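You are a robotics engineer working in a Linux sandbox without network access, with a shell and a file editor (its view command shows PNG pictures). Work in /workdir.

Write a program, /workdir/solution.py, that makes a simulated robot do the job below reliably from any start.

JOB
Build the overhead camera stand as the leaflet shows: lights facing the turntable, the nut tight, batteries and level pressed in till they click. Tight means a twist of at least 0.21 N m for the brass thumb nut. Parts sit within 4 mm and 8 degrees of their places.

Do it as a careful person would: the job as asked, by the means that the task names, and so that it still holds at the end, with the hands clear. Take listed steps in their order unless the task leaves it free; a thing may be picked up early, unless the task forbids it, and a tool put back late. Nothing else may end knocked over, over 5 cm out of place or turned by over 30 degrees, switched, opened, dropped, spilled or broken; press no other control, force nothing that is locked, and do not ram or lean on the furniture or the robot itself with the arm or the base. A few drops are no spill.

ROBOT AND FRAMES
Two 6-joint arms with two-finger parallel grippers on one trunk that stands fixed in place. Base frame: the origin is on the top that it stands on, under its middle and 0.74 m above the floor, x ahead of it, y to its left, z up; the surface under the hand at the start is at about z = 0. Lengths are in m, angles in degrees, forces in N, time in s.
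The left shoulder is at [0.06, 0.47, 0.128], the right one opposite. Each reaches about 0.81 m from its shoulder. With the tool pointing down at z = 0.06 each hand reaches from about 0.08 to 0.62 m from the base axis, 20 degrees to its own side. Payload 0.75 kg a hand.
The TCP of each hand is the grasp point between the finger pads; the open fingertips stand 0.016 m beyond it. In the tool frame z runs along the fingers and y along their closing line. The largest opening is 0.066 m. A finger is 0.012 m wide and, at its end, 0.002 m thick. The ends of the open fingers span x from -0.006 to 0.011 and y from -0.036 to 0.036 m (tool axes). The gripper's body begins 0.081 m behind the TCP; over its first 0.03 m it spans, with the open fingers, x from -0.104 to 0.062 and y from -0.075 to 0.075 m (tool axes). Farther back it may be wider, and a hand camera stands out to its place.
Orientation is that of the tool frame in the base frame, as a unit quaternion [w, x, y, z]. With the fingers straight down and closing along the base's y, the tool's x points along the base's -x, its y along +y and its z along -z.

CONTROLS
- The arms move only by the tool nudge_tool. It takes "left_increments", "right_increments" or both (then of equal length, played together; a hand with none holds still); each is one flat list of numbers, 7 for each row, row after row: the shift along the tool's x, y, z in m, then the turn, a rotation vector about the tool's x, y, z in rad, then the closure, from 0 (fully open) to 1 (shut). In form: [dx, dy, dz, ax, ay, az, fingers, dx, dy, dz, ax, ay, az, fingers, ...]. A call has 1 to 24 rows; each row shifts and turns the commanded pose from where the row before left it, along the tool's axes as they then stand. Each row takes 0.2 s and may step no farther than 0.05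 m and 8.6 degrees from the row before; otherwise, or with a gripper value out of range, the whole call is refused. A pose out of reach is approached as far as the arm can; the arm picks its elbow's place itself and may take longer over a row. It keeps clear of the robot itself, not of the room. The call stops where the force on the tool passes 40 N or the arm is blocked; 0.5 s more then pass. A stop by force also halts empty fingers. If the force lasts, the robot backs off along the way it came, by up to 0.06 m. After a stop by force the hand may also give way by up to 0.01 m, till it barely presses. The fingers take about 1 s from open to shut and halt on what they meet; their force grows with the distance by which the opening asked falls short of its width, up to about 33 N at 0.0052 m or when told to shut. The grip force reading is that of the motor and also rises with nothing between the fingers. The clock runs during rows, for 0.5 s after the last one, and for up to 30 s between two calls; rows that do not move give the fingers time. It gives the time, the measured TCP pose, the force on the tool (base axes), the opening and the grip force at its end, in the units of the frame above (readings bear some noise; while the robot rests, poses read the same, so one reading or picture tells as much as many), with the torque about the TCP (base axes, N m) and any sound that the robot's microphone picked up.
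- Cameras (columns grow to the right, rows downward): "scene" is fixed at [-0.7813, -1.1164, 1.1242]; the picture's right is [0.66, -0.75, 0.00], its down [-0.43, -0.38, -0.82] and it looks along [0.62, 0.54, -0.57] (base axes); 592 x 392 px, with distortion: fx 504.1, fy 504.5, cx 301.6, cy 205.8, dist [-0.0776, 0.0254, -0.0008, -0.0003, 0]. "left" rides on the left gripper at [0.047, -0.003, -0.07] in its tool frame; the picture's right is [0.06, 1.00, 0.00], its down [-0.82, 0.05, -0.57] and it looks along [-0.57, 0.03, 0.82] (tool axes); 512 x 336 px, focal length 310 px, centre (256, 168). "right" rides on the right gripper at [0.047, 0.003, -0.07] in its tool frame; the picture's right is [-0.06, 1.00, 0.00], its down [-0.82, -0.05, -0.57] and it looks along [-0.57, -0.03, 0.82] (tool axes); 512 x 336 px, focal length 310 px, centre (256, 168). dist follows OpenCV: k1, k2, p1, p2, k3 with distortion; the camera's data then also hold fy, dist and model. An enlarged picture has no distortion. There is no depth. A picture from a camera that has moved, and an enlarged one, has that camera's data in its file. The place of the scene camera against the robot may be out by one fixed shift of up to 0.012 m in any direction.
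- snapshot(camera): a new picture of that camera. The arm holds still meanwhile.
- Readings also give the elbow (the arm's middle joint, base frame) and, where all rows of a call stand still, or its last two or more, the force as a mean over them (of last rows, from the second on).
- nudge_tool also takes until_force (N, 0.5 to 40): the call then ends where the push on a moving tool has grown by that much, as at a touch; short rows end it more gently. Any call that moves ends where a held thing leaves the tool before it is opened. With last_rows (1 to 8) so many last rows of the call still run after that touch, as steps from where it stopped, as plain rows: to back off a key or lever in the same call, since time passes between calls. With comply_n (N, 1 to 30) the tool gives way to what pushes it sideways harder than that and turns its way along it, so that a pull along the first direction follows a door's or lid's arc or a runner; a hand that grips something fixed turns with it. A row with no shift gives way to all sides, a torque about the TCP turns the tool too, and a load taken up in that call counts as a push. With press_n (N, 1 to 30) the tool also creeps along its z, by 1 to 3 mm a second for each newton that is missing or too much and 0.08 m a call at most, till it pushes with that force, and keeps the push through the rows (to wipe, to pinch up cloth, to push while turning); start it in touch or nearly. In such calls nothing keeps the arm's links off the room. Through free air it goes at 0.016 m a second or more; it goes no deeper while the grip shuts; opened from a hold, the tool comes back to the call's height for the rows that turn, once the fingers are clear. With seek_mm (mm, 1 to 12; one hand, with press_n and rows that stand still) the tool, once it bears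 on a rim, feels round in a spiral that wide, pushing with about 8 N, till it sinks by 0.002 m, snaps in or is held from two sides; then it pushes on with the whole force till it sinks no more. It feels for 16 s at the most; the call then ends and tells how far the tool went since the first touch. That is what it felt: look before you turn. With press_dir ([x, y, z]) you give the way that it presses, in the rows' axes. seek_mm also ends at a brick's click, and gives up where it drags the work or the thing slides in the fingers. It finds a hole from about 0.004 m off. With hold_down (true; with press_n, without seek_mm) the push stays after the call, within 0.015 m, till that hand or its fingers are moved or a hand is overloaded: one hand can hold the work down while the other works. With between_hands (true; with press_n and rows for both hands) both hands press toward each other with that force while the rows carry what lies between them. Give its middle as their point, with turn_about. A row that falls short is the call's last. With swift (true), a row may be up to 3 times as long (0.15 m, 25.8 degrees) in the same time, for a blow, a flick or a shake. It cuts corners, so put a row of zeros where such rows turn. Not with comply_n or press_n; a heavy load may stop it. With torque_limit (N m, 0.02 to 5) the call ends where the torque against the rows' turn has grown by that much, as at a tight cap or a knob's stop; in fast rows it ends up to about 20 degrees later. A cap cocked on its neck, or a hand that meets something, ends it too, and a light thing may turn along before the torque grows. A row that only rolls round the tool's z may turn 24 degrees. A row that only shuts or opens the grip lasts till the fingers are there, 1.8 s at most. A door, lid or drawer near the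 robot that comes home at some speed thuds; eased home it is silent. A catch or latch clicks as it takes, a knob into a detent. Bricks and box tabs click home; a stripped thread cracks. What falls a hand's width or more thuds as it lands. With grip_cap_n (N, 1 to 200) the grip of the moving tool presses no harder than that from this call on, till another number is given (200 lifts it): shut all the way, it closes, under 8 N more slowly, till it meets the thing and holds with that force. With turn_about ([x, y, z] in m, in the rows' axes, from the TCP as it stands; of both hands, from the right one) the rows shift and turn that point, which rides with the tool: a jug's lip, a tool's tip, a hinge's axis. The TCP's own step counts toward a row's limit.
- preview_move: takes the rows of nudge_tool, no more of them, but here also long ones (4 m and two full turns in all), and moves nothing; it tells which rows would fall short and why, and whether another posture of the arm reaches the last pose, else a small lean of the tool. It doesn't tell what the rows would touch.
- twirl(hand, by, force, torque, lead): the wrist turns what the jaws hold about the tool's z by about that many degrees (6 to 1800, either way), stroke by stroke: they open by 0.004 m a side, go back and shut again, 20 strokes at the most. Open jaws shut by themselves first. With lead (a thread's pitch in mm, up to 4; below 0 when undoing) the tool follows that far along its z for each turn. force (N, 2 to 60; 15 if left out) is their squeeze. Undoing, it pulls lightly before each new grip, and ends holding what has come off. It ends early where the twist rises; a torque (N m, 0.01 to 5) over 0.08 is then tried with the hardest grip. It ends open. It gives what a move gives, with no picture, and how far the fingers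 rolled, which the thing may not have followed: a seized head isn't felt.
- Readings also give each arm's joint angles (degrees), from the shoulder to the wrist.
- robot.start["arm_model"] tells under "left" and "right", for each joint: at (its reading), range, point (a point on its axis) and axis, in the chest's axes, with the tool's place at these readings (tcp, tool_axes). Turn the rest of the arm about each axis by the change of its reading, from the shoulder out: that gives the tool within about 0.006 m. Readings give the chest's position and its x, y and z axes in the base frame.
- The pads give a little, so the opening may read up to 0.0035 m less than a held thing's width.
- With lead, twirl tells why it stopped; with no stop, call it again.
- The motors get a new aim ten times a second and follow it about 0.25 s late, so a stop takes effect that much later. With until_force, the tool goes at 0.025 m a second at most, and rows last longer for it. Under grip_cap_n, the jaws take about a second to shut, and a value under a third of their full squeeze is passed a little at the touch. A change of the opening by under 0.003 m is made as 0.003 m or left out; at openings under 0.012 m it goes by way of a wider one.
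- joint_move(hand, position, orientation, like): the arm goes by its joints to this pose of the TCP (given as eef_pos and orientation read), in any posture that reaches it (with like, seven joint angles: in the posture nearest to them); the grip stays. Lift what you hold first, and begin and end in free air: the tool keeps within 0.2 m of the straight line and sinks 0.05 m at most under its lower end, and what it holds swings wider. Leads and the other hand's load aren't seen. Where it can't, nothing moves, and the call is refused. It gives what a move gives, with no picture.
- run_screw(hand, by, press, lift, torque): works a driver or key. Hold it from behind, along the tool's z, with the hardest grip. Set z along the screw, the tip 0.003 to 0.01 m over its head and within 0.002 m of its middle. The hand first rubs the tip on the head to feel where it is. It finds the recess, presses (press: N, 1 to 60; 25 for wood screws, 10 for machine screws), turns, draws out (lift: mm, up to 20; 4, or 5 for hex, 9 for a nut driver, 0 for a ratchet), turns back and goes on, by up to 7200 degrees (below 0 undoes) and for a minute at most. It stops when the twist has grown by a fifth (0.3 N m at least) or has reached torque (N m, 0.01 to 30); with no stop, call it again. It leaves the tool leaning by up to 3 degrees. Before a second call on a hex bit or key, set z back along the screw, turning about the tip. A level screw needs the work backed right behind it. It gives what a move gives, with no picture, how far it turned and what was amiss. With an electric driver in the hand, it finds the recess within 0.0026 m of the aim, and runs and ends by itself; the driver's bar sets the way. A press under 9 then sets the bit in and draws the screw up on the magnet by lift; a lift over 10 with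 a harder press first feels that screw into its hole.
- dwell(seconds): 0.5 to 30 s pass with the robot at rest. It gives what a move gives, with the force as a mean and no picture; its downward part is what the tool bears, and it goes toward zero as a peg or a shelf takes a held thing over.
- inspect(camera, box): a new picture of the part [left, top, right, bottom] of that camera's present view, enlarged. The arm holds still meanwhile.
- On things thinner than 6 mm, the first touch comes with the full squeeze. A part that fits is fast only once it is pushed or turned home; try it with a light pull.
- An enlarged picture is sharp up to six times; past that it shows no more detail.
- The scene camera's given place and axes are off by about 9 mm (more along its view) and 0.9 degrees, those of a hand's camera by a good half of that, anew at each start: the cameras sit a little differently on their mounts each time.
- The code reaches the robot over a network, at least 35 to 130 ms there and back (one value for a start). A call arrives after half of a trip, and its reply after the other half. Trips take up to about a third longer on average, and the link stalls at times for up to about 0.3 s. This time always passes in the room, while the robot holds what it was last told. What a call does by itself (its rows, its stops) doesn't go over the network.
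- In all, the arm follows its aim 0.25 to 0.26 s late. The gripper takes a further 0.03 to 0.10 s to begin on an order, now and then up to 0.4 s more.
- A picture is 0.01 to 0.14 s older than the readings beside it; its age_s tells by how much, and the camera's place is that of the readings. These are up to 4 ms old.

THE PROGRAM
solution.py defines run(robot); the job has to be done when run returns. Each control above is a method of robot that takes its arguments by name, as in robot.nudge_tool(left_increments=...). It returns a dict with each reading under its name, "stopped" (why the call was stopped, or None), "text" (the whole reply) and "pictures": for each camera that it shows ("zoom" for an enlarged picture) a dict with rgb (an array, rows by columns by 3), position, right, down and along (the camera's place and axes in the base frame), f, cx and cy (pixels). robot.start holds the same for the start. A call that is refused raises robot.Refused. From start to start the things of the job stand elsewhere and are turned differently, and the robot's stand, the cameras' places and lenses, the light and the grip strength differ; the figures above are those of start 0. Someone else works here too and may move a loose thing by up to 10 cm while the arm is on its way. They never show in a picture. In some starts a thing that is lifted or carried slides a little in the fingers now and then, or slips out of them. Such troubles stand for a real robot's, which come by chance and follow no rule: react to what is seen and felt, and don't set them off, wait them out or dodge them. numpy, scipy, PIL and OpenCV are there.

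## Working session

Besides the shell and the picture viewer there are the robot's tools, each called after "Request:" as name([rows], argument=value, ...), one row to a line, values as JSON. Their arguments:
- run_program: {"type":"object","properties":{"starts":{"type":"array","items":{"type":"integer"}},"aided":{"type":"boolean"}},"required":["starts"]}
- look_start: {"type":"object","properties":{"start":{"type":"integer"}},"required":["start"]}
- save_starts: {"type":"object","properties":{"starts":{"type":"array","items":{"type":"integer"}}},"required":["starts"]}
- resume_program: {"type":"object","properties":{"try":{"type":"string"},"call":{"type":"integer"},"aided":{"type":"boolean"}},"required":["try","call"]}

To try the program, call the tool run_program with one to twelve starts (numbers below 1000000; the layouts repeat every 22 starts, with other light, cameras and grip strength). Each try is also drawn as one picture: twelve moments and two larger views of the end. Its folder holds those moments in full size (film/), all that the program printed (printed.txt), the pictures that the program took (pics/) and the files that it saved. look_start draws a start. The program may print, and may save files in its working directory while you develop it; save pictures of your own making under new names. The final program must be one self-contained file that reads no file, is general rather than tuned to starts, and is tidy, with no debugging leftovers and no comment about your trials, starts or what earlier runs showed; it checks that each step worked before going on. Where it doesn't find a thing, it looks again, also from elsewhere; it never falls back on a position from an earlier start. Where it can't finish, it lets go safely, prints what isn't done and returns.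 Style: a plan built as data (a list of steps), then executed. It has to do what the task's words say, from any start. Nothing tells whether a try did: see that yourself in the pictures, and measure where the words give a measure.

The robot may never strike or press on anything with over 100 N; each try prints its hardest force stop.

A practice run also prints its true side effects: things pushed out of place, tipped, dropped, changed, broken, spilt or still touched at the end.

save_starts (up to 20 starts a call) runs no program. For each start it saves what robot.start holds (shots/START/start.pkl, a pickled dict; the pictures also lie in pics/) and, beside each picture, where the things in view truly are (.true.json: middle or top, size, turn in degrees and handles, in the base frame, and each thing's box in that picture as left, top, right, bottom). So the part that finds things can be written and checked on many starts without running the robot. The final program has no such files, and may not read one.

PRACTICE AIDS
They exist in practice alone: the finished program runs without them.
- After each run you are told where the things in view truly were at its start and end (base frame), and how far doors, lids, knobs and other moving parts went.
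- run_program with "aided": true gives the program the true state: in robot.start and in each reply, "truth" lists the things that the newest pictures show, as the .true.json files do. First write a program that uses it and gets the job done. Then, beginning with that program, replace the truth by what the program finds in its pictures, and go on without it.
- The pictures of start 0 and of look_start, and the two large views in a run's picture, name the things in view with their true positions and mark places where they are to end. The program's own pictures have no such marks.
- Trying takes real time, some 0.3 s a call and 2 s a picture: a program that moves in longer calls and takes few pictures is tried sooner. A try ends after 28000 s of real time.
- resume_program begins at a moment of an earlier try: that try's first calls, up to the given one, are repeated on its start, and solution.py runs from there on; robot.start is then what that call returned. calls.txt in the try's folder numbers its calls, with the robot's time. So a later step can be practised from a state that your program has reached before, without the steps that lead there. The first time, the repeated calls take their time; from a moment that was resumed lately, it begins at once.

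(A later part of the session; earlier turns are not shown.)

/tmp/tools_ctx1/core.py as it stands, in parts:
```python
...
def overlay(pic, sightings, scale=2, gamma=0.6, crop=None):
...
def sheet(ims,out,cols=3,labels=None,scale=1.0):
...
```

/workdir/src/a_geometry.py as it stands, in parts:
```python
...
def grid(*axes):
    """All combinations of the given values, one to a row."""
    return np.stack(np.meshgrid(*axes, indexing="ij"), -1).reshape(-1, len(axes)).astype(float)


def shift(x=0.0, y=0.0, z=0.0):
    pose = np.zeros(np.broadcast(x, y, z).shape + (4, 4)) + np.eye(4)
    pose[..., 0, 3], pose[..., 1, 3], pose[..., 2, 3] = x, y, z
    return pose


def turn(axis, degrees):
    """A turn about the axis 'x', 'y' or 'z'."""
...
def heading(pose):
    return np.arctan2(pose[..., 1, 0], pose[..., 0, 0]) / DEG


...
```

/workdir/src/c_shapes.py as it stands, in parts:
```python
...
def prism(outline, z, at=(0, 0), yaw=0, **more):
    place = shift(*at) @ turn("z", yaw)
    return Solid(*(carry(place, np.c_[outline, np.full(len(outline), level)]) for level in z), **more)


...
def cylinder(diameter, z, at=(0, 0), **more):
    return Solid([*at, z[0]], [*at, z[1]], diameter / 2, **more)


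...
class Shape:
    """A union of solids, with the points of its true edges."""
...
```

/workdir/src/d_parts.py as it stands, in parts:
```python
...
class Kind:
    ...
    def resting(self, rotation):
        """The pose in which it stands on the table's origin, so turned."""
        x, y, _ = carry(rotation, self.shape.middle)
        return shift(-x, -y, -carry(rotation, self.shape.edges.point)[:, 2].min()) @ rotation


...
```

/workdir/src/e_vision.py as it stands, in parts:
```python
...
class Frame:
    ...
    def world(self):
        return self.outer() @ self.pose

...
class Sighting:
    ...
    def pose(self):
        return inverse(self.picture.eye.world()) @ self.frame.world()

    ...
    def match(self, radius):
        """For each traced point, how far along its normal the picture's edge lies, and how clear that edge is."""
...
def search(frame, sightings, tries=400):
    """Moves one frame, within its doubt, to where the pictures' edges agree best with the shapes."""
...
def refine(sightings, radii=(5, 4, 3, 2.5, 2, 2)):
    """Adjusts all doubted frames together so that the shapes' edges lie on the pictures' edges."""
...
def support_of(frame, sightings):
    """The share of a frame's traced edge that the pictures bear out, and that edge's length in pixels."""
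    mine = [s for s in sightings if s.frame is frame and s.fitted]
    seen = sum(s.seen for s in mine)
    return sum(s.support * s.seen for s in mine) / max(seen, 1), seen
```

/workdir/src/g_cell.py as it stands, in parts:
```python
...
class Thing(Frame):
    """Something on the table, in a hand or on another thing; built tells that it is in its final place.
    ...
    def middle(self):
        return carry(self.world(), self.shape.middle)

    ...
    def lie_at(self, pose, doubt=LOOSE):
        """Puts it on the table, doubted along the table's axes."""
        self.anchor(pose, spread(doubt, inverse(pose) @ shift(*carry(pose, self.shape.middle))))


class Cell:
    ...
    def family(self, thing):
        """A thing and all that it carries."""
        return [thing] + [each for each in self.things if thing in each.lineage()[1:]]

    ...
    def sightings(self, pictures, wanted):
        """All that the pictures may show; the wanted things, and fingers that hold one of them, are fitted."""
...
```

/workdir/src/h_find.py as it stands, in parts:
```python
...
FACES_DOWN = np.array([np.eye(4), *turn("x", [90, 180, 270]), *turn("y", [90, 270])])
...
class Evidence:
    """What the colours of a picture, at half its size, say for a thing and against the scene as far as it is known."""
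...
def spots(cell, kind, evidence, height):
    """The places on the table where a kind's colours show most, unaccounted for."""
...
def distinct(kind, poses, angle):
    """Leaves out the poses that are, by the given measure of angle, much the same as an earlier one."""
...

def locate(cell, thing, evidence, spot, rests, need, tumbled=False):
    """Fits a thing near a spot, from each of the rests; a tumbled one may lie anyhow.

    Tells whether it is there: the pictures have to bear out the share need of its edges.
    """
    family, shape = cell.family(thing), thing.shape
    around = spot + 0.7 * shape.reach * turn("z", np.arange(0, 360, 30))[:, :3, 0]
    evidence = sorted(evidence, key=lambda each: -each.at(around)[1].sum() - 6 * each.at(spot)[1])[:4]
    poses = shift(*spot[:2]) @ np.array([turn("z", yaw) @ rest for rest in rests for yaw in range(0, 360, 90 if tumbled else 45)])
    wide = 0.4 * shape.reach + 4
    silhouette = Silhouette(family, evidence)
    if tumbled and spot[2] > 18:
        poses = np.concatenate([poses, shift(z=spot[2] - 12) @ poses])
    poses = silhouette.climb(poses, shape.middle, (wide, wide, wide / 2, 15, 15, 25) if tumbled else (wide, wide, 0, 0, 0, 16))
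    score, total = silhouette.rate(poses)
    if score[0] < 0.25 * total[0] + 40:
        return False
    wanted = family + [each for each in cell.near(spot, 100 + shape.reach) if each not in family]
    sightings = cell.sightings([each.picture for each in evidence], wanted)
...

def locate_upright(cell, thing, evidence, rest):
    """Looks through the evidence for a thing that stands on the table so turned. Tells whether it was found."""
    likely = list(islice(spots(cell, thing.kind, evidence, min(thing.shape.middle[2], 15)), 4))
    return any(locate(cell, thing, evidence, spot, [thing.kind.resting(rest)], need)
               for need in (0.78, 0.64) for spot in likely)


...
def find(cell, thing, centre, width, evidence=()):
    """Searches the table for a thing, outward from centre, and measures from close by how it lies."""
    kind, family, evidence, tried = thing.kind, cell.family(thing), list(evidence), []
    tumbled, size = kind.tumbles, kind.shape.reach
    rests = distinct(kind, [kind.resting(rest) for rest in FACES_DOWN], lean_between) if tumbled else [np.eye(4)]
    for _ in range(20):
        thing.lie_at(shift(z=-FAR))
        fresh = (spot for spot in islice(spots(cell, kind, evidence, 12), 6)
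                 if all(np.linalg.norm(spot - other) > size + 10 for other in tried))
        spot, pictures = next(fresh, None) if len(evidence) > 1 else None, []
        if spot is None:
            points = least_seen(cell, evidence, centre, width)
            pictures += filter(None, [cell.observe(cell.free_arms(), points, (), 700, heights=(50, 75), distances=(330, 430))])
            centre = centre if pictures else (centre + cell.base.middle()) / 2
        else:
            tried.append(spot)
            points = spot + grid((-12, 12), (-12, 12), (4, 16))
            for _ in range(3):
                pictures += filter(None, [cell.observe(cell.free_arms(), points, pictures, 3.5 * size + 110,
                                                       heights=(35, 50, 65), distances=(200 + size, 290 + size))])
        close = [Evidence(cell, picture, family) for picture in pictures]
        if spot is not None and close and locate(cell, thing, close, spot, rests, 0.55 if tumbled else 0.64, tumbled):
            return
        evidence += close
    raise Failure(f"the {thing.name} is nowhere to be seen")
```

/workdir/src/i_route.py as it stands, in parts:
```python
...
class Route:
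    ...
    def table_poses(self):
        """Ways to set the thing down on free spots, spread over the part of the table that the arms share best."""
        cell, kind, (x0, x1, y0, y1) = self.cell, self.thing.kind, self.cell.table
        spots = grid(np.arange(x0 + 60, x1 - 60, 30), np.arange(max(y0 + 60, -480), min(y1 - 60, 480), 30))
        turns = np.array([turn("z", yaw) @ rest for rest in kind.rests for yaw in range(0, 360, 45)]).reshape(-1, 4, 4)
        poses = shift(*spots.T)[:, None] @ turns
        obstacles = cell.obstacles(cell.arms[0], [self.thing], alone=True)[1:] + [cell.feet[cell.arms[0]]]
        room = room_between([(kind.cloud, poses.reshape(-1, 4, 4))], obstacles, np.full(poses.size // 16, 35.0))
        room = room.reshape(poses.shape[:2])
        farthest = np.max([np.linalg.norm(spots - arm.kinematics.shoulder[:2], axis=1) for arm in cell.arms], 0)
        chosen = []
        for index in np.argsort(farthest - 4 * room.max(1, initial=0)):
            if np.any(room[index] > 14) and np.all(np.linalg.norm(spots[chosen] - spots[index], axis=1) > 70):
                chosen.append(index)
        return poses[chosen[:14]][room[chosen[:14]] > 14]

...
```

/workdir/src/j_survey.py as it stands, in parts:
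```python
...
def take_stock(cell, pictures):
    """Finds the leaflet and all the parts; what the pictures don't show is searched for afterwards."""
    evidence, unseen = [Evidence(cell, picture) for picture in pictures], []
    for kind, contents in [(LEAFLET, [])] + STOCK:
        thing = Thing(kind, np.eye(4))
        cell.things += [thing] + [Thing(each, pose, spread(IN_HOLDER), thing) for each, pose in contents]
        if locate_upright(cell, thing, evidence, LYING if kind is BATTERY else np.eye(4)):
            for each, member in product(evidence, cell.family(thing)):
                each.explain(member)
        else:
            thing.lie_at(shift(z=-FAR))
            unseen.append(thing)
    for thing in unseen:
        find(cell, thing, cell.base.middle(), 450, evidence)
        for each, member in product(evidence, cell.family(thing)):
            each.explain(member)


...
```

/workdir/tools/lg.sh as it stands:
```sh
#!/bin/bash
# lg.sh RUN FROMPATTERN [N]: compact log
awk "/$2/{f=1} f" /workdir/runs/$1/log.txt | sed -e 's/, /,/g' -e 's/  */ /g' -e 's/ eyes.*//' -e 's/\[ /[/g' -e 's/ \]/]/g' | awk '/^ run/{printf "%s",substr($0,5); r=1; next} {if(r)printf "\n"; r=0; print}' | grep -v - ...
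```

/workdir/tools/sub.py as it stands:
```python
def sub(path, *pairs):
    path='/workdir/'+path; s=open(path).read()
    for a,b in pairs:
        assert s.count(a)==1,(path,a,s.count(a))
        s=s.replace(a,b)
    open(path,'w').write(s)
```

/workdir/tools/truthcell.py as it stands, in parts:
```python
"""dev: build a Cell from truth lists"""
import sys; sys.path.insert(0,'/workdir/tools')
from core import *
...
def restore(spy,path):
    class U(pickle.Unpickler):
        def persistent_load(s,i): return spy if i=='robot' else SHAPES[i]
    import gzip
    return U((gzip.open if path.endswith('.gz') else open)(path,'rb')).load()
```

```bash
cd /workdir; export OMP_NUM_THREADS=1; python3 - <<'E'
import sys; sys.path.insert(0,'/workdir/tools')
from sub import sub
sub('src/h_find.py',
('''def locate(cell, thing, evidence, spot, rests, need, tumbled=False):
    """Fits a thing near a spot, from each of the rests; a tumbled one may lie anyhow.
''','''def all_round(rests, step):
    return np.array([turn("z", yaw) @ rest for rest in rests for yaw in range(0, 360, step)]).reshape(-1, 4, 4)


def standing(kind):
    """First guesses at how a thing stands when it is laid out: batteries lie flat, the leaflet faces the robot."""
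    if kind is LEAFLET:
        return shift(*grid((-60, 0), (-130, 0, 130)).T) @ kind.resting(turn("z", -90))
    return all_round([kind.resting(LYING if kind is BATTERY else np.eye(4))], 45)


def locate(cell, thing, evidence, spot, guesses, need, tumbled=False):
    """Fits a thing near a spot, from each of the guesses; a tumbled one may lie anyhow.
'''),
('''    poses = shift(*spot[:2]) @ np.array([turn("z", yaw) @ rest for rest in rests for yaw in range(0, 360, 90 if tumbled else 45)])
    wide = 0.4 * shape.reach + 4
''','''    poses, wide = shift(*spot[:2]) @ guesses, min(0.4 * shape.reach + 4, 50)
'''),
('''def locate_upright(cell, thing, evidence, rest):
    """Looks through the evidence for a thing that stands on the table so turned. Tells whether it was found."""''',
'''def locate_standing(cell, thing, evidence):
    """Looks through the evidence for a thing as it is laid out. Tells whether it was found."""'''),
('''    return any(locate(cell, thing, evidence, spot, [thing.kind.resting(rest)], need)
               for need in (0.78, 0.64) for spot in likely)''',
'''    return any(locate(cell, thing, evidence, spot, standing(thing.kind), need) for need in (0.78, 0.64) for spot in likely)'''),
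('''    rests = distinct(kind, [kind.resting(rest) for rest in FACES_DOWN], lean_between) if tumbled else [np.eye(4)]
''','''    rests = distinct(kind, [kind.resting(rest) for rest in FACES_DOWN], lean_between)
    guesses, need = (all_round(rests, 90), 0.55) if tumbled else (standing(kind), 0.64)
'''),
("spot, rests, 0.55 if tumbled else 0.64, tumbled)","spot, guesses, need, tumbled)"))
sub('src/j_survey.py',("locate_upright(cell, thing, evidence, LYING if kind is BATTERY else np.eye(4))","locate_standing(cell, thing, evidence)"))
sub('src/i_route.py',('''        turns = np.array([turn("z", yaw) @ rest for rest in kind.rests for yaw in range(0, 360, 45)]).reshape(-1, 4, 4)
        poses = shift(*spots.T)[:, None] @ turns
''','''        poses = shift(*spots.T)[:, None] @ all_round(kind.rests, 45)
'''))
E
cat > /tmp/lf.py <<'E'
import sys; sys.path.insert(0,'/workdir/tools')
import core
from truthcell import *
_so=core.support_of
for path in sys.argv[1:]:
  cell,pictures=restore(None,path); base=cell.base
  ev=[Evidence(cell,p) for p in pictures]; outs=[]
  def so(f,S):
      r=_so(f,S); outs.append('%.2f/%d'%r+str(f.middle()[:2].round())+'%d'%heading(f.pose)); return r
  core.support_of=so
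  thing=Thing(LEAFLET,np.eye(4)); cell.things.append(thing)
  print(path.split('/')[1],locate_standing(cell,thing,ev),outs,flush=True)
E
ls runs/*/stock.pkl.gz > /tmp/L; python3 /tmp/lf.py $(awk 'NR%2' /tmp/L) & python3 /tmp/lf.py $(awk 'NR%2==0' /tmp/L); wait
```

```text
027_start0 True ['0.98/700[618.  94.]-89']
027_start1 True ['0.92/899[ 622. -115.]-92']
027_start3 True ['0.95/921[626. -62.]-89']
027_start5 True ['0.97/1073[574.  52.]-92']
028_start0 True ['0.98/695[619.  95.]-89']
028_start1 True ['0.85/906[ 622. -113.]-92']
028_start2 True ['0.95/1033[531. -68.]-86']
028_start4 True ['0.95/810[628. 172.]-89']
028_start6 True ['0.94/825[619. -17.]-90']
028_start7 True ['0.79/944[606.   5.]-88']
028_start8 True ['0.85/779[617.  90.]-90']
028_start9 True ['0.94/969[609. -47.]-93']
029_start22 True ['0.96/695[617.  95.]-89']
029_start23 True ['0.96/919[ 624. -113.]-92']
029_start24 True ['0.96/1074[532. -68.]-86']
029_start25 True ['0.94/820[627. -64.]-89']
029_start26 True ['0.94/956[627. 171.]-89']
029_start28 True ['0.94/723[620. -17.]-90']
029_start7 True ['0.79/941[606.   4.]-88']
029_start9 True ['0.93/977[609. -46.]-93']
```

```bash
cd /workdir; for k in 7 23 9; do echo "=== $k"; grep -E "^##|TROUBLE|FAILURE|FOUND|find |heard|  !" runs/029_start$k/log.txt | sed -e 's/  */ /g' -e 's/ real.*//' -e 's/ < work_on work//' | cut -c1-170 | tr '\n' '|' | cut -c1-4200; echo; grep TRUE runs/029_start$k/log.txt | tail -1; done
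```

```text
=== 7
## turntable|## white card|## black card|## left post|## right post|## left light|## right light|## left diffuser|## right diffuser|## left battery| ! 591 nudge_tool None left joints allow a turn about the tool's z of: [30.0, -320.0]|heard: snap|## right battery| ! 686 nudge_tool None right joints allow a turn about the tool's z of: [120.0, -220.0]|heard: snap|## column|## arm|## nut|## camera|## level| ! 1342 nudge_tool stopped in row 3 (left hand): the force on the tool passed its limit at 46 N (the readings are from after the stop); the commanded pose is now the meas| ! 1364 nudge_tool None left joints allow a turn about the tool's z of: [140.0, -200.0]|heard: snap|stops so far: 1, the hardest at 46 N|

  TRUE turn 1,-0,0/0 wcard 2,-3,-0/5 bcard 1,-0,0/0 lpost -1,-1,0/2 rpost 1,-1,0/2 lligh -4,-2,0/6 rligh 4,0,0/6 ldiff -6,-1,3/6 rdiff 7,-0,3/6 lbatt -5,-2,-2/6 colu 1,-2,0/1 arm 2,-3,-2/1 nut 2,-3,-0/1 came 2,-3,-2/1 leve 2,-3,-2/1
=== 23
 find leaflet [ 251. -116. 32.] call 67| FOUND [ 624. -114. 133.] up [-0.01 -0. 1. ] no truth|## turntable| TROUBLE the turntable is not where it was < work carry_out put_in bring take confirm| find turntable [ 403. -369. 14.] call 80| FOUND [ 395. -282. 14.] up [-0. 0. 1.] true [-2.5 0.2 -0. ] tilt 0 yaw 47.0|## turntable|## white card|## black card|## left post|## right post|## left light|## right light|## left diffuser|## right diffuser|## left battery| ! 688 nudge_tool stopped in row 3 (right hand): the force on the tool passed its limit at 48 N (the readings are from after the stop); the commanded pose is now the meas| ! 709 nudge_tool None right joints allow a turn about the tool's z of: [180.0, -170.0]|heard: snap|stops so far: 1, the hardest at 48 N|## right battery| ! 780 nudge_tool None right joints allow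 a turn about the tool's z of: [20.0, -330.0]|heard: snap|stops so far: 1, the hardest at 48 N|## column|## arm|## nut|## camera|## level| ! 1365 nudge_tool stopped in row 3 (right hand): the force on the tool passed its limit at 43 N (the readings are from after the stop); the commanded pose is now the mea| ! 1387 nudge_tool None right joints allow a turn about the tool's z of: [200.0, -140.0]|heard: snap|stops so far: 2, the hardest at 48 N|

  TRUE turn 0,-1,0/0 wcard 1,0,0/0 bcard -3,-4,-0/6 lpost -2,-0,0/2 rpost 1,-1,0/2 lligh -4,-1,0/6 rligh 4,-0,0/6 ldiff -7,-1,3/6 rdiff 6,0,3/7 rbatt 5,-1,-2/174 colu -1,-2,0/1 arm -3,-3,-2/1 nut -2,-3,-0/1 came -3,-3,-2/1 leve -2,-3,-2/1
=== 9
## turntable|## white card|## black card|## left post|## right post|## left light|## right light| TROUBLE the panel light is not where it was < work carry_out put_in bring take confirm| find panel light [540. 260. 25.] call 374| FOUND [578. 338. 25.] up [ 0. -0. 1.] true [ 4.1 -4.6 -0. ] tilt 0 yaw -106.0|## right light|## left diffuser|## right diffuser|## left battery| ! 559 nudge_tool None left hand out of reach, approached as far as the arm can: row 6 (row 6: the arm would meet the robot's body; short by 0.004 m and 0.0 degrees)|left| TROUBLE the left arm was stopped (out of reach) < work carry_out put_in bring take settle run_in move|## left battery| ! 573 nudge_tool stopped in row 9 (left hand): the held thing left the tool; the commanded pose is now the measured one left joints allow a turn about the tool's z of: [| TROUBLE the left arm was stopped (stopped in row 9 (left hand): the held thing left the tool; the commanded pose is now the measured one) < work carry_out put_in bring t| find light battery [144. 318. 52.] call 575| FOUND [147. 313. 7.] up [0. 1. 0.] true [ 6.3 -2.6 -0. ]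 tilt 90 yaw -59.0|## left battery| ! 599 nudge_tool stopped in row 8 (left hand): the held thing left the tool; the commanded pose is now the measured one left joints allow a turn about the tool's z of: [| TROUBLE the left arm was stopped (stopped in row 8 (left hand): the held thing left the tool; the commanded pose is now the measured one) < work carry_out put_in bring t| find light battery [149. 312. 45.] call 601| FOUND [148. 309. 7.] up [-0. 1. 0.] true [ 4.3 -2. -0. ] tilt 90 yaw -58.0|## left battery| ! 674 nudge_tool None left joints allow a turn about the tool's z of: [30.0, -310.0]|heard: snap|## right battery| ! 742 nudge_tool None right joints allow a turn about the tool's z of: [90.0, -250.0]|heard: snap|## column|## arm| ! 832 nudge_tool stopped in row 9 (left hand): the held thing left the tool; the commanded pose is now the measured one left joints allow a turn about the tool's z of: [| TROUBLE the left arm was stopped (stopped in row 9 (left hand): the held thing left the tool; the commanded pose is now the measured one) < work carry_out put_in bring t| find camera arm [336. 232. 56.] call 834| FOUND [339. 234. 9.] up [-0. -0. 1.] true [ 2.9 -3.7 -0. ] tilt 0 yaw -92.0|## arm|## nut| ! 937 nudge_tool stopped in row 5 (right hand): the held thing left the tool; the commanded pose is now the measured one right joints allow a turn about the tool's z of:| TROUBLE the right arm was stopped (stopped in row 5 (right hand): the held thing left the tool; the commanded pose is now the measured one) < work carry_out put_in enter| find brass thumb nut [129. -17. 146.] call 939| FOUND [130. 10. 8.] up [ 0. -0. 1.] true [ 1. -1.2 -0. ] tilt 180 yaw 5.0|## nut| TROUBLE the brass thumb nut is not where it was < work carry_out tighten confirm|## nut|## camera|## level|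 ! 1546 nudge_tool stopped in row 3 (right hand): the force on the tool passed its limit at 46 N (the readings are from after the stop); the commanded pose is now the mea| ! 1574 nudge_tool stopped in row 3 (right hand): the force on the tool passed its limit at 46 N (the readings are from after the stop); the commanded pose is now the mea| ! 1600 nudge_tool stopped in row 2 (right hand): the force on the tool passed its limit at 44 N (the readings are from after the stop); the commanded pose is now the mea| TROUBLE the level doesn't click in < work carry_out click_in|## level| ! 1677 nudge_tool stopped in row 2 (right hand): the force on the tool passed its limit at 49 N (the readings are from after the stop); the commanded pose is now the mea| ! 1707 nudge_tool stopped in row 2 (right hand): the force on the tool passed its limit at 51 N (the readings are from after the stop); the commanded pose is now the mea| ! 1730 nudge_tool None right joints allow a turn about the tool's z of: [180.0, -170.0]|heard: snap|stops so far: 5, the hardest at 51 N|

  TRUE turn 0,0,0/0 wcard 3,-3,-0/6 bcard -1,-4,-0/6 lpost -1,-0,0/2 rpost 1,-1,0/2 lligh -4,-1,0/6 rligh 4,-0,0/6 ldiff -7,-0,3/6 rdiff 6,0,3/6 lbatt -6,-0,-2/6 colu -0,-1,0/1 arm -2,-3,-2/1 nut -2,-3,-0/179 came -2,-2,-2/1 leve -2,-3,-2/1
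```

```bash
cd /workdir; tools/lg.sh 029_start9 "## level" 400 150 | grep -v -E "^ ?\[|TRUE" | awk '/push/{gsub(/ gap.*/,""); sub(/ push/,""); l=$0; n++; last2=last1; last1=l; next} {if(n){print "  pushes",n,last2,last1}; n=0; print}' | cut -c1-190 | head -70; grep -n "stand base" runs/029_start9/log.txt | head -3
```

```text
## level real 4166 cpu 323 mem 251
 take bubble level right to seat tilt 15 pad [0. -0. 12.] call 1480
 see 138 0.3s level 0.92/584 d[1.3,0.2,0.0,-0.1,0.3,0.0]
 see 139 0.2s level 0.93/294 d[0.0,-0.1,0.0,0.0,0.1,0.0]
 took gap 16.6
 see 140 4.4s nut 0.58/677 d[-0.1,0.1,0.7,0.5,-1.6,2.1] level 0.62/774 d[1.5,-0.9,-0.9,-0.4,1.1,-0.0] base 0.39/612 d[1.3,-0.7,-0.0,-0.0,-0.0,-0.0] ar
 see 141 4.1s nut 0.67/674 d[-0.5,0.0,0.4,0.2,-0.5,1.2] level 0.82/741 d[-2.2,1.7,3.0,-0.0,-1.4,-0.0] base 0.45/617 d[0.4,-0.6,-0.0,-0.0,0.0,-0.1] arm
 look call 1502 off [6.2 -6.5 14.6 -0.8 -0.3 0.4] F [2.3,4.4,1.3] gap 16.6
 see 142 4.5s nut 0.68/667 d[0.6,-0.1,-0.1,-0.4,0.6,-1.8] level 0.87/691 d[0.0,-0.1,-0.3,0.2,0.8,0.0] base 0.52/464 d[-1.1,1.4,0.0,0.0,0.0,0.1] arm 0.
 look call 1508 off [-0.7 0.8 11.4 0.9 0.8 0.2] F [3.7,6.3,0.9] gap 16.6
 wiggle call 1517 off [1.2 -1.7 3.4 -0.4 -0.2 0.] F [-4.2,-6.6,1.1] gap 16.6
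 see 143 4.4s nut 0.58/672 d[0.1,0.5,1.2,0.5,-0.2,1.2] level 0.87/557 d[-0.9,0.5,0.2,0.5,1.3,0.0] base 0.45/755 d[-0.9,0.4,-0.0,-0.0,-0.0,0.1] arm 0.8
 look call 1521 off [-0.1 -0.2 2.5 0.3 0.3 -1.4] F [-3.8,-5.6,1.0] gap 16.6
 lower call 1521 off [-0.1 -0.2 2.5 0.3 0.3 -1.4] F [-3.8,-5.6,1.0] gap 16.6
 see 144 3.8s nut 0.61/673 d[-0.2,0.1,-0.0,-0.5,-0.6,0.8] level 0.95/637 d[-0.2,-0.2,-1.3,0.4,0.4,-0.0] base 0.39/712 d[0.2,-0.4,-0.0,0.0,0.0,0.2] arm
 look call 1528 off [-0.2 -0.2 1.4 0.4 0.4 -0.] F [1.7,0.6,-1.5] gap 28.4
 see 145 1.0s nut 0.87/222 d[0.3,-0.1,2.9,2.8,0.7,-1.2] level 0.87/442 d[0.2,-0.1,0.2,-0.9,-0.2,0.0] base 0.47/393 d[-0.2,0.1,0.1,-0.0,0.0,0.1] arm 0.
  pushes 9  [-1.9 -1.5 -1.8] [-3. -3.2 30.5]  [-1.9 -1.6 -1.9] [-3.1 -2.4 35.8]
 ! 1546 nudge_tool stopped in row 3 (right hand): the force on the tool passed its limit at 46 N (the readings are from after the stop); the commanded
  pushes 2  [-2.9 -1.5 -0.8] [-0.7 0.4 3.3]  [1.1 2.3 9.8] [-1.5 -5.5 -3.1]
 pressed 1
 see 146 2.4s nut 0.26/772 d[-0.2,-0.6,-0.4,-2.6,-3.9,0.1] level 0.94/684 d[0.1,-0.0,-0.2,0.6,0.9,0.0] base 0.37/1167 d[0.5,-1.0,0.0,0.0,-0.0,-0.1] ar
 see 147 1.3s nut 0.38/422 d[-0.5,0.0,0.4,-0.5,0.5,-1.7] level 0.90/462 d[-0.0,0.1,-0.3,0.1,-0.6,0.0] base 0.40/491 d[-0.5,1.4,-0.0,-0.0,0.0,0.1] arm 
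  pushes 9  [0.4 -2.6 -2.3] [2.8 -0.7 32.1]  [0.2 -2.6 -2.3] [1.3 -1.9 34.6]
 ! 1574 nudge_tool stopped in row 3 (right hand): the force on the tool passed its limit at 46 N (the readings are from after the stop); the commanded
  pushes 2  [0.4 -3.5 -1.6] [-1.2 -1.2 3.8]  [2.5 0.5 12.1] [-3.8 -6. -3.3]
 pressed 1
 see 148 2.4s nut 0.31/1201 d[0.7,0.4,0.3,0.5,1.6,0.6] level 0.94/661 d[0.1,0.2,0.4,-0.5,-0.4,-0.0] base 0.24/176 d[0.6,-0.2,-0.0,0.0,-0.0,0.1] arm 0.
 see 149 1.0s nut 0.41/556 d[0.0,-0.6,-0.2,-1.2,0.2,-0.0] level 0.92/497 d[-0.1,0.4,0.2,1.5,0.5,-0.0] base 0.39/286 d[-1.3,0.7,0.0,-0.0,0.0,-0.1] arm 
  pushes 9  [-2.1 -2.1 -1.6] [-5.4 -5.1 26.2]  [-1.9 -2. -1.6] [-3.5 0.6 35.4]
 ! 1600 nudge_tool stopped in row 2 (right hand): the force on the tool passed its limit at 44 N (the readings are from after the stop); the commanded
  pushes 2  [-3.1 -1.8 -0.9] [-0.5 -0.1 4.6]  [1.4 -0.1 13.] [-2.4 -3.2 -1.7]
 pressed 1
 see 150 2.6s nut 0.40/1049 d[0.1,-0.0,-0.4,0.7,2.2,0.3] level 0.93/698 d[0.2,-0.5,-0.2,-1.1,-0.5,-0.0] base 0.38/315 d[1.0,-0.5,-0.0,-0.0,0.0,0.0] ar
 TROUBLE the level doesn't click in < work carry_out click_in
== checkpoint mend_1608 call 1608 t 2804.4
== checkpoint level_1608 call 1608 t 2804.4
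## level real 4621 cpu 361 mem 253
 take bubble level right to seat tilt 15 pad [0. 0. 12.] call 1608
 see 151 1.2s nut 0.34/416 d[0.4,0.7,0.5,0.3,-1.9,-0.6] level 0.95/485 d[0.1,0.1,-0.7,0.0,1.4,-0.0] base 0.48/294 d[-0.7,0.4,0.0,0.0,-0.0,0.1] arm 0.8
 see 152 1.5s nut 0.47/364 d[-0.2,0.5,-0.2,3.4,1.9,1.5] level 0.90/230 d[-0.2,-0.2,0.4,-0.5,-0.7,-0.0] base 0.56/47 d[-0.7,0.6,-0.0,-0.0,0.0,-0.1] arm
 took gap 16.6
 see 153 4.1s nut 0.32/1253 d[-0.6,0.3,-0.5,-2.2,-0.3,-2.4] level 0.70/683 d[0.6,0.8,-0.2,0.5,-0.9,0.1] base 0.36/325 d[2.2,-0.9,-0.0,-0.0,-0.0,0.0] a
 look call 1629 off [8.4 -1.4 12.5 0. -1.1 0.9] F [3.9,5.9,1.0] gap 16.6
 see 154 4.0s nut 0.37/1373 d[0.4,-0.9,-0.1,-1.1,-0.3,-0.5] level 0.83/699 d[-0.5,-0.3,0.6,0.0,0.1,0.0] base 0.35/249 d[-1.4,0.6,-0.0,0.0,0.0,-0.0] ar
 look call 1637 off [-0.6 -1.6 11.7 -0.2 0. -0.1] F [4.0,6.6,2.2] gap 16.6
 see 155 4.2s nut 0.39/1210 d[0.4,0.0,-0.1,-0.5,-2.3,-0.0] level 0.88/538 d[-0.5,-0.4,0.6,-0.1,0.1,-0.0] base 0.40/452 d[-0.6,-0.4,-0.0,0.0,0.0,0.1] a
 look call 1645 off [0.1 -0.3 1.6 -0.3 0.2 -0.2] F [3.5,5.5,1.4] gap 16.6
 lower call 1645 off [0.1 -0.3 1.6 -0.3 0.2 -0.2] F [3.5,5.5,1.4] gap 16.6
 see 156 3.9s nut 0.47/942 d[0.1,-0.5,0.0,-2.5,-0.0,1.0] level 0.95/665 d[-0.3,0.2,-0.8,-0.1,0.2,-0.0] base 0.34/1124 d[0.1,0.1,0.0,-0.0,-0.0,-0.0] ar
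 look call 1654 off [-0.3 0.2 1.5 -0.1 0.2 -0.] F [-2.1,-2.8,-2.2] gap 28.4
 see 157 0.8s nut 0.38/241 d[-0.1,0.3,0.8,3.5,2.1,0.1] level 0.95/380 d[0.1,-0.1,-0.4,-0.2,2.2,-0.0] base 0.81/78 d[0.1,-0.0,0.0,-0.0,-0.0,-0.1] arm 0
  pushes 11  [-1.5 -1.2 -1.9] [-4. -5. 32.4]  [-1.5 -1.3 -2.] [-0.9 0.1 39.5]
 ! 1677 nudge_tool stopped in row 2 (right hand): the force on the tool passed its limit at 49 N (the readings are from after the stop); the commanded
  pushes 2  [-1.7 -0.6 -0.7] [1. 0.1 3.7]  [-0.6 1.4 15.1] [1. 1. -3.1]
 pressed 1
 see 158 2.4s nut 0.29/960 d[-0.3,0.3,-0.2,-0.4,0.0,-0.3] level 0.95/663 d[0.1,0.0,0.4,0.3,-1.6,0.0] base 0.32/545 d[0.4,-0.0,-0.0,0.0,-0.0,0.1] arm 0
 see 159 1.2s nut 0.41/347 d[-0.1,-0.2,0.3,-3.2,-2.0,-0.7] level 0.97/513 d[-0.1,-0.1,-0.9,-0.5,0.4,-0.0] base 0.28/543 d[-0.3,0.3,-0.0,0.0,0.0,0.0] a
  pushes 10  [-0.5 -2.7 -1.7] [-3.3 -5.7 32.6]  [-0.8 -3. -1.7] [-2.6 -4.1 38.]
 ! 1707 nudge_tool stopped in row 2 (right hand): the force on the tool passed its limit at 51 N (the readings are from after the stop); the commanded
  pushes 2  [0. -4.1 -1.3] [1.1 0.4 1.7]  [2.4 0.7 9.2] [-1.9 -2.7 -1.3]
 pressed 1
 see 160 2.5s nut 0.36/1058 d[0.5,0.2,-0.6,1.6,-0.4,0.9] level 0.94/673 d[0.5,-0.3,1.0,-0.0,-1.1,-0.0] base 0.44/209 d[0.6,0.1,-0.0,-0.0,-0.0,-0.2] ar
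 see 161 0.9s nut 0.45/556 d[0.2,-0.9,0.0,0.1,-0.5,0.3] level 0.91/467 d[0.2,-0.2,-1.0,0.5,0.7,0.0] base 0.20/81 d[-0.5,0.0,0.0,0.0,0.0,0.2] arm 0.88/
  pushes 3  [-0.5 -0.9 -0.6] [-3.2 -3.5 11.9]  [-1.6 -1.2 -1.7] [-4.3 -5.5 13.5]
 ! 1730 nudge_tool None right joints allow a turn about the tool's z of: [180.0,-170.0]|heard: snap|stops so far: 5,the hardest at 51 N
  pushes 3  [-1. -1.6 -1.8] [-4.7 -5.5 20.2]  [-0.1 0.4 -0.8] [-0.7 -1.5 -0.6]
 pressed 2
 see 162 2.4s nut 0.29/918 d[-0.6,0.7,0.2,0.3,1.4,-0.1] level 0.95/658 d[-0.8,0.4,-0.0,0.1,-0.2,0.0] base 0.32/521 d[-0.4,0.0,-0.0,0.0,0.0,0.1] arm 0.
 BUILT level [-0.2 0. 0.3 0. 0.7 -0.] true [0.9 -4.8 -0.5] tilt 1 yaw 153.0
```

```bash
cd /workdir; ls runs/029_start9/loc*.jpg; grep -E "locate" runs/029_start9/log.txt; grep -E "see " runs/029_start9/log.txt | grep -o -E "^ +see [0-9]+|base [0-9.]+/[0-9]+ d\[[^]]*\]" | tr -d '\n' | sed -e 's/   see/\nsee/g' -e 's/, /,/g' | awk -F'[][,]' '{if(($2>1.5||$2<-1.5||$3>1.5||$3<-1.5||$7>0.6||$7<-0.6)) print}' | head -20
```

```text
runs/029_start9/loc001.jpg
runs/029_start9/loc002.jpg
runs/029_start9/loc003.jpg
runs/029_start9/loc004.jpg
runs/029_start9/loc005.jpg
   locate 1 panel light [575. 325.  12.] True
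   locate 2 light battery [150. 315.  12.] True
   locate 3 light battery [145. 305.  12.] True
   locate 4 camera arm [315. 235.  12.] True
   locate 5 brass thumb nut [130.  10.  12.] True

see 1
see 2
see 6
see 7
see 11
see 12
see 17
see 18
see 22
see 23
see 29
see 30
see 34
see 35
see 36
see 37
see 38
see 39
see 40
```

```bash
cd /workdir; python3 - <<'E'
import re,glob
for f in sorted(glob.glob('runs/02[89]_start*/log.txt')):
    step='';seq=[];prev=''
    for l in open(f):
        if l.startswith('##'): step=l[3:].split(' real')[0]
        m=re.match(r'\s+push \[(.*?)\] \[(.*?)\] gap (\S+)',l)
        if m: seq.append(([float(x) for x in m[1].split()],[float(x) for x in m[2].split()],float(m[3])))
        elif 'heard: snap' in l and seq: seq.append('SNAP')
        elif 'passed its limit' in l and seq: seq.append('STOP')
        elif l.strip().startswith('pressed'):
            if 'level' in step and seq[0][2]<3:
                print(f[5:16],step,' '.join(s if isinstance(s,str) else '%.0f:%.1f'%(s[1][2],s[0][2]) for s in seq[:-1]),'| xy',[s for s in seq[:-2] if not isinstance(s,str)][-1][0][:2])
            seq=[]
E
```

```text
028_start7/ level 7:-0.4 6:-1.0 10:-1.6 16:-1.6 19:-1.8 21:-1.8 26:-1.8 30:-1.6 33:-1.6 | xy [-1.2, 0.9]
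028_start9/ level 9:-1.6 9:-1.7 15:-1.8 17:-1.8 19:-1.9 24:-1.8 27:-1.8 27:-1.8 37:-1.9 | xy [-1.6, -2.2]
029_start23 level 6:-0.5 12:-1.0 16:-0.9 20:-0.9 24:-1.0 27:-1.0 30:-1.0 33:-1.0 35:-1.0 STOP 2:-0.8 | xy [-1.0, -1.0]
029_start23 level 8:-0.0 9:-0.7 12:-1.0 SNAP 18:-1.1 18:-1.1 | xy [-0.0, -0.4]
029_start25 level 9:-0.8 12:-0.8 16:-0.8 18:-0.8 21:-0.9 22:-1.0 26:-1.0 SNAP 28:-1.6 36:-1.7 | xy [-0.1, -1.2]
029_start7/ level 8:-1.9 10:-2.0 12:-1.9 14:-2.0 18:-2.0 26:-1.9 27:-1.9 32:-1.9 33:-2.1 STOP 3:-1.7 | xy [-1.5, 1.1]
029_start7/ level 6:0.0 10:-0.2 14:-0.9 17:-1.0 20:-1.2 24:-1.3 SNAP 28:-1.9 32:-2.0 | xy [-0.8, 0.7]
029_start9/ level 8:-1.6 12:-1.7 14:-1.7 15:-1.8 22:-1.8 22:-1.8 26:-1.9 30:-1.8 36:-1.9 STOP 3:-0.8 | xy [-1.9, -1.6]
029_start9/ level 10:-1.1 12:-1.6 11:-1.8 13:-1.8 16:-2.1 22:-2.2 24:-2.2 32:-2.3 35:-2.3 STOP 4:-1.6 | xy [0.2, -2.6]
029_start9/ level 8:-1.2 12:-1.4 13:-1.5 18:-1.4 17:-1.4 24:-1.5 25:-1.5 26:-1.6 35:-1.6 STOP 5:-0.9 | xy [-1.9, -2.0]
029_start9/ level 2:-0.3 7:-0.5 7:-1.5 12:-1.6 16:-1.6 19:-1.6 24:-1.8 28:-1.8 30:-1.9 32:-1.9 40:-2.0 STOP 4:-0.7 | xy [-1.5, -1.3]
029_start9/ level 8:-0.0 10:-1.1 11:-1.3 17:-1.5 17:-1.5 22:-1.6 27:-1.6 31:-1.7 33:-1.7 38:-1.7 STOP 2:-1.3 | xy [-0.8, -3.0]
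029_start9/ level 8:-0.2 12:-0.6 14:-1.7 SNAP 17:-1.7 20:-1.8 | xy [-0.9, -1.7]
```

View /workdir/runs/029_start9/loc005.jpg

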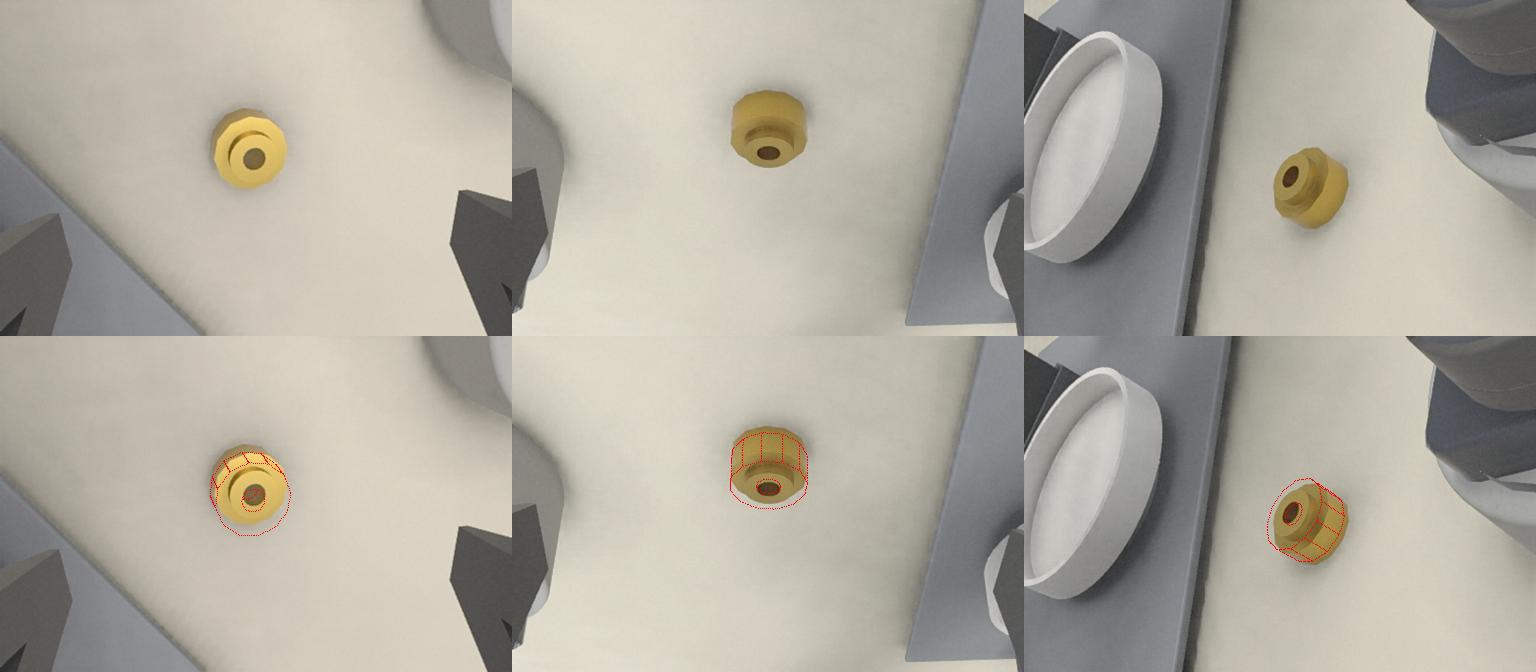

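View /workdir/runs/029_start9/see148.jpg

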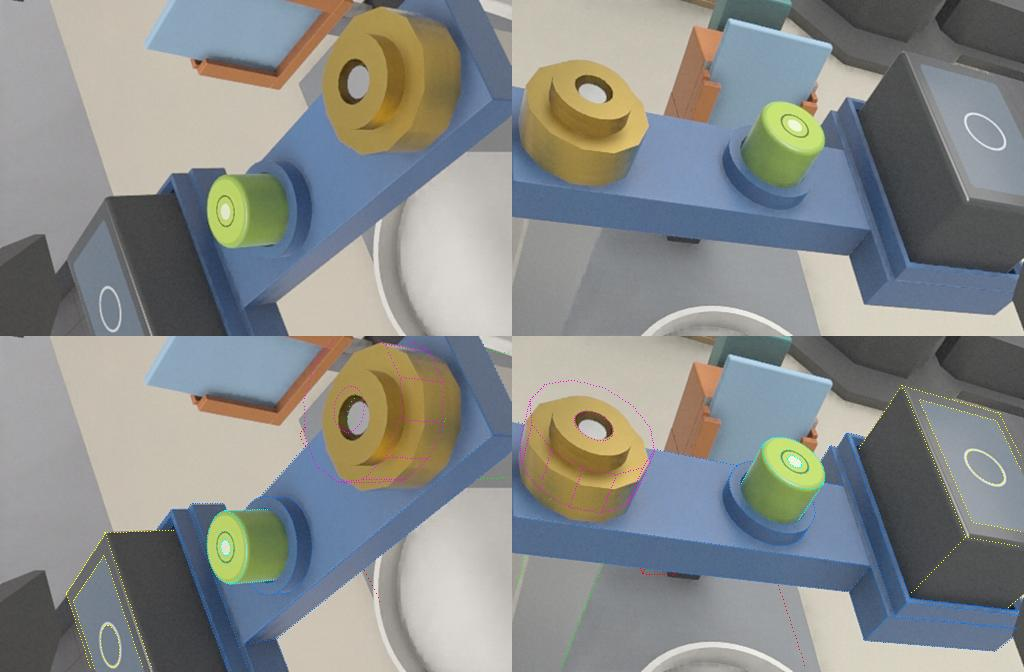

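```bash
cd /workdir; export OMP_NUM_THREADS=1
cat > /tmp/loc.py <<'E'
import sys,time; sys.path.insert(0,'/workdir/tools')
import core
from truthcell import *
_so=core.support_of
for path in sys.argv[1:]:
    cell,th,pics,spot,rests,truths=restore(None,path); kind=th.kind; outs=[]
    def so(f,S):
        r=_so(f,S)
        if f is th: outs.append('%.2f/%d up%s'%(*r,np.round(f.world()[2,:3],1).tolist()))
        return r
    core.support_of=so
    ev=[Evidence(cell,p,cell.family(th)) for p in pics]; t=time.time()
    rests=distinct(kind,[kind.resting(r) for r in FACES_DOWN],lean_between)
    ok=locate(cell,th,ev,spot,all_round(rests,90),0.55,True)
    T=[t for L in truths[::-1] for t in L if t['name']==th.name]
    T=min(T,key=lambda t:np.linalg.norm(np.array(t['centre'])*1000-th.middle())) if T else None
    print(path[14:],th.name,ok,th.middle().round(),th.pose[2,:3].round(2),T and ((np.array(T['centre'])*1000-th.middle()).round(),T['tilt']),'%.0fs'%(time.time()-t),'|',' '.join(outs).replace(', ',','),flush=True)
    S=cell.sightings(pics,cell.family(th)); sheet([overlay(p,S,1) for p in pics],'m.png',len(pics))
E
python3 /tmp/loc.py /workdir/runs/029_start9/loc005.pkl.gz
cat > /tmp/nut.py <<'E'
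import sys; sys.path.insert(0,'/workdir/tools')
import core
from truthcell import *
cell,th,pics,spot,rests,truths=restore(None,'/workdir/runs/029_start9/loc005.pkl.gz')
fr=[(p.eye.parent,p.eye.parent.pose) for p in pics]
for d,h in product((15,16,17,18),(3.5,4,5)):
    th.shape=Shape(prism(14*turn("z",np.arange(15,360,30))[:,:2,0],(h,16),holes=[cylinder(8.5,(-1,20))]),cylinder(d,(0,h),holes=[cylinder(8.5,(-1,20))]),spacing=.7)
    for f,p in fr: f.pose=p
    th.lie_at(shift(130,10,16)@turn('x',180),(3,3,1,1,1,15)); S=cell.sightings(pics,[th]); search(th,S); refine(S); print(d,h,np.round(support_of(th,S),2),th.pose[:3,3])
E
python3 /tmp/nut.py
```

```text
029_start9/loc005.pkl.gz brass thumb nut True [130.  10.   8.] [ 0. -0.  1.] (array([ 1., -1., -0.]), 180) 2s | 0.50/1191 up[-0.1,-0.0,-1.0] 0.56/1056 up[0.0,-0.0,1.0] 0.47/1165 up[-0.1,1.0,0.0] 0.46/1181 up[0.1,-0.4,-0.9] 0.43/1094 up[0.1,0.9,-0.4] 0.41/1135 up[0.1,1.0,-0.1]
15 3.5 [   0.51 1318.57] [130.58   9.39  16.08]
15 4 [   0.51 1297.2 ] [130.29   9.73  16.15]
15 5 [   0.55 1271.91] [130.03  10.45  16.61]
16 3.5 [   0.51 1349.73] [130.41  10.1   16.31]
16 4 [   0.51 1282.42] [130.39  10.23  16.24]
16 5 [   0.59 1310.22] [129.93  10.96  16.64]
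17 3.5 [   0.55 1357.42] [130.29  10.28  16.29]
17 4 [   0.57 1355.78] [130.2   10.08  16.41]
17 5 [   0.65 1288.43] [129.75  11.09  16.24]
18 3.5 [   0.59 1337.79] [130.21   9.82  16.47]
18 4 [   0.62 1324.28] [130.29   9.75  16.48]
18 5 [   0.7  1329.64] [130.15  10.67  16.07]
```

```bash
cd /workdir; export OMP_NUM_THREADS=1; cat > /tmp/nut.py <<'E'
import sys; sys.path.insert(0,'/workdir/tools')
import core
from truthcell import *
cell,th,pics,spot,rests,truths=restore(None,'/workdir/runs/029_start9/loc005.pkl.gz')
fr=[(p.eye.parent,p.eye.parent.pose) for p in pics]; R=[]
for d,h,bore,r in product((17.5,18,18.5,19),(4.5,5,5.5,6),(8.5,),(14,)):
    th.shape=Shape(prism(r*turn("z",np.arange(15,360,30))[:,:2,0],(h,16),holes=[cylinder(bore,(-1,20))]),cylinder(d,(0,h),holes=[cylinder(bore,(-1,20))]),spacing=.7)
    for f,p in fr: f.pose=p
    th.lie_at(shift(130,10.5,16)@turn('x',180),(2,2,.5,.5,.5,15)); S=cell.sightings(pics,[th]); search(th,S); refine(S); R.append((round(support_of(th,S)[0],3),d,h,bore,r,[overlay(p,S,3) for p in pics]))
R.sort(key=lambda r:-r[0]); print([r[:5] for r in R[:6]])
sheet([i[300:750,520:1020] for i in R[0][5]],'m.png',3)
E
python3 /tmp/nut.py
```

```text
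[(np.float64(0.698), 18, 5, 8.5, 14), (np.float64(0.696), 18.5, 5, 8.5, 14), (np.float64(0.679), 17.5, 5, 8.5, 14), (np.float64(0.679), 18, 5.5, 8.5, 14), (np.float64(0.679), 18.5, 4.5, 8.5, 14), (np.float64(0.673), 19, 5, 8.5, 14)]
```

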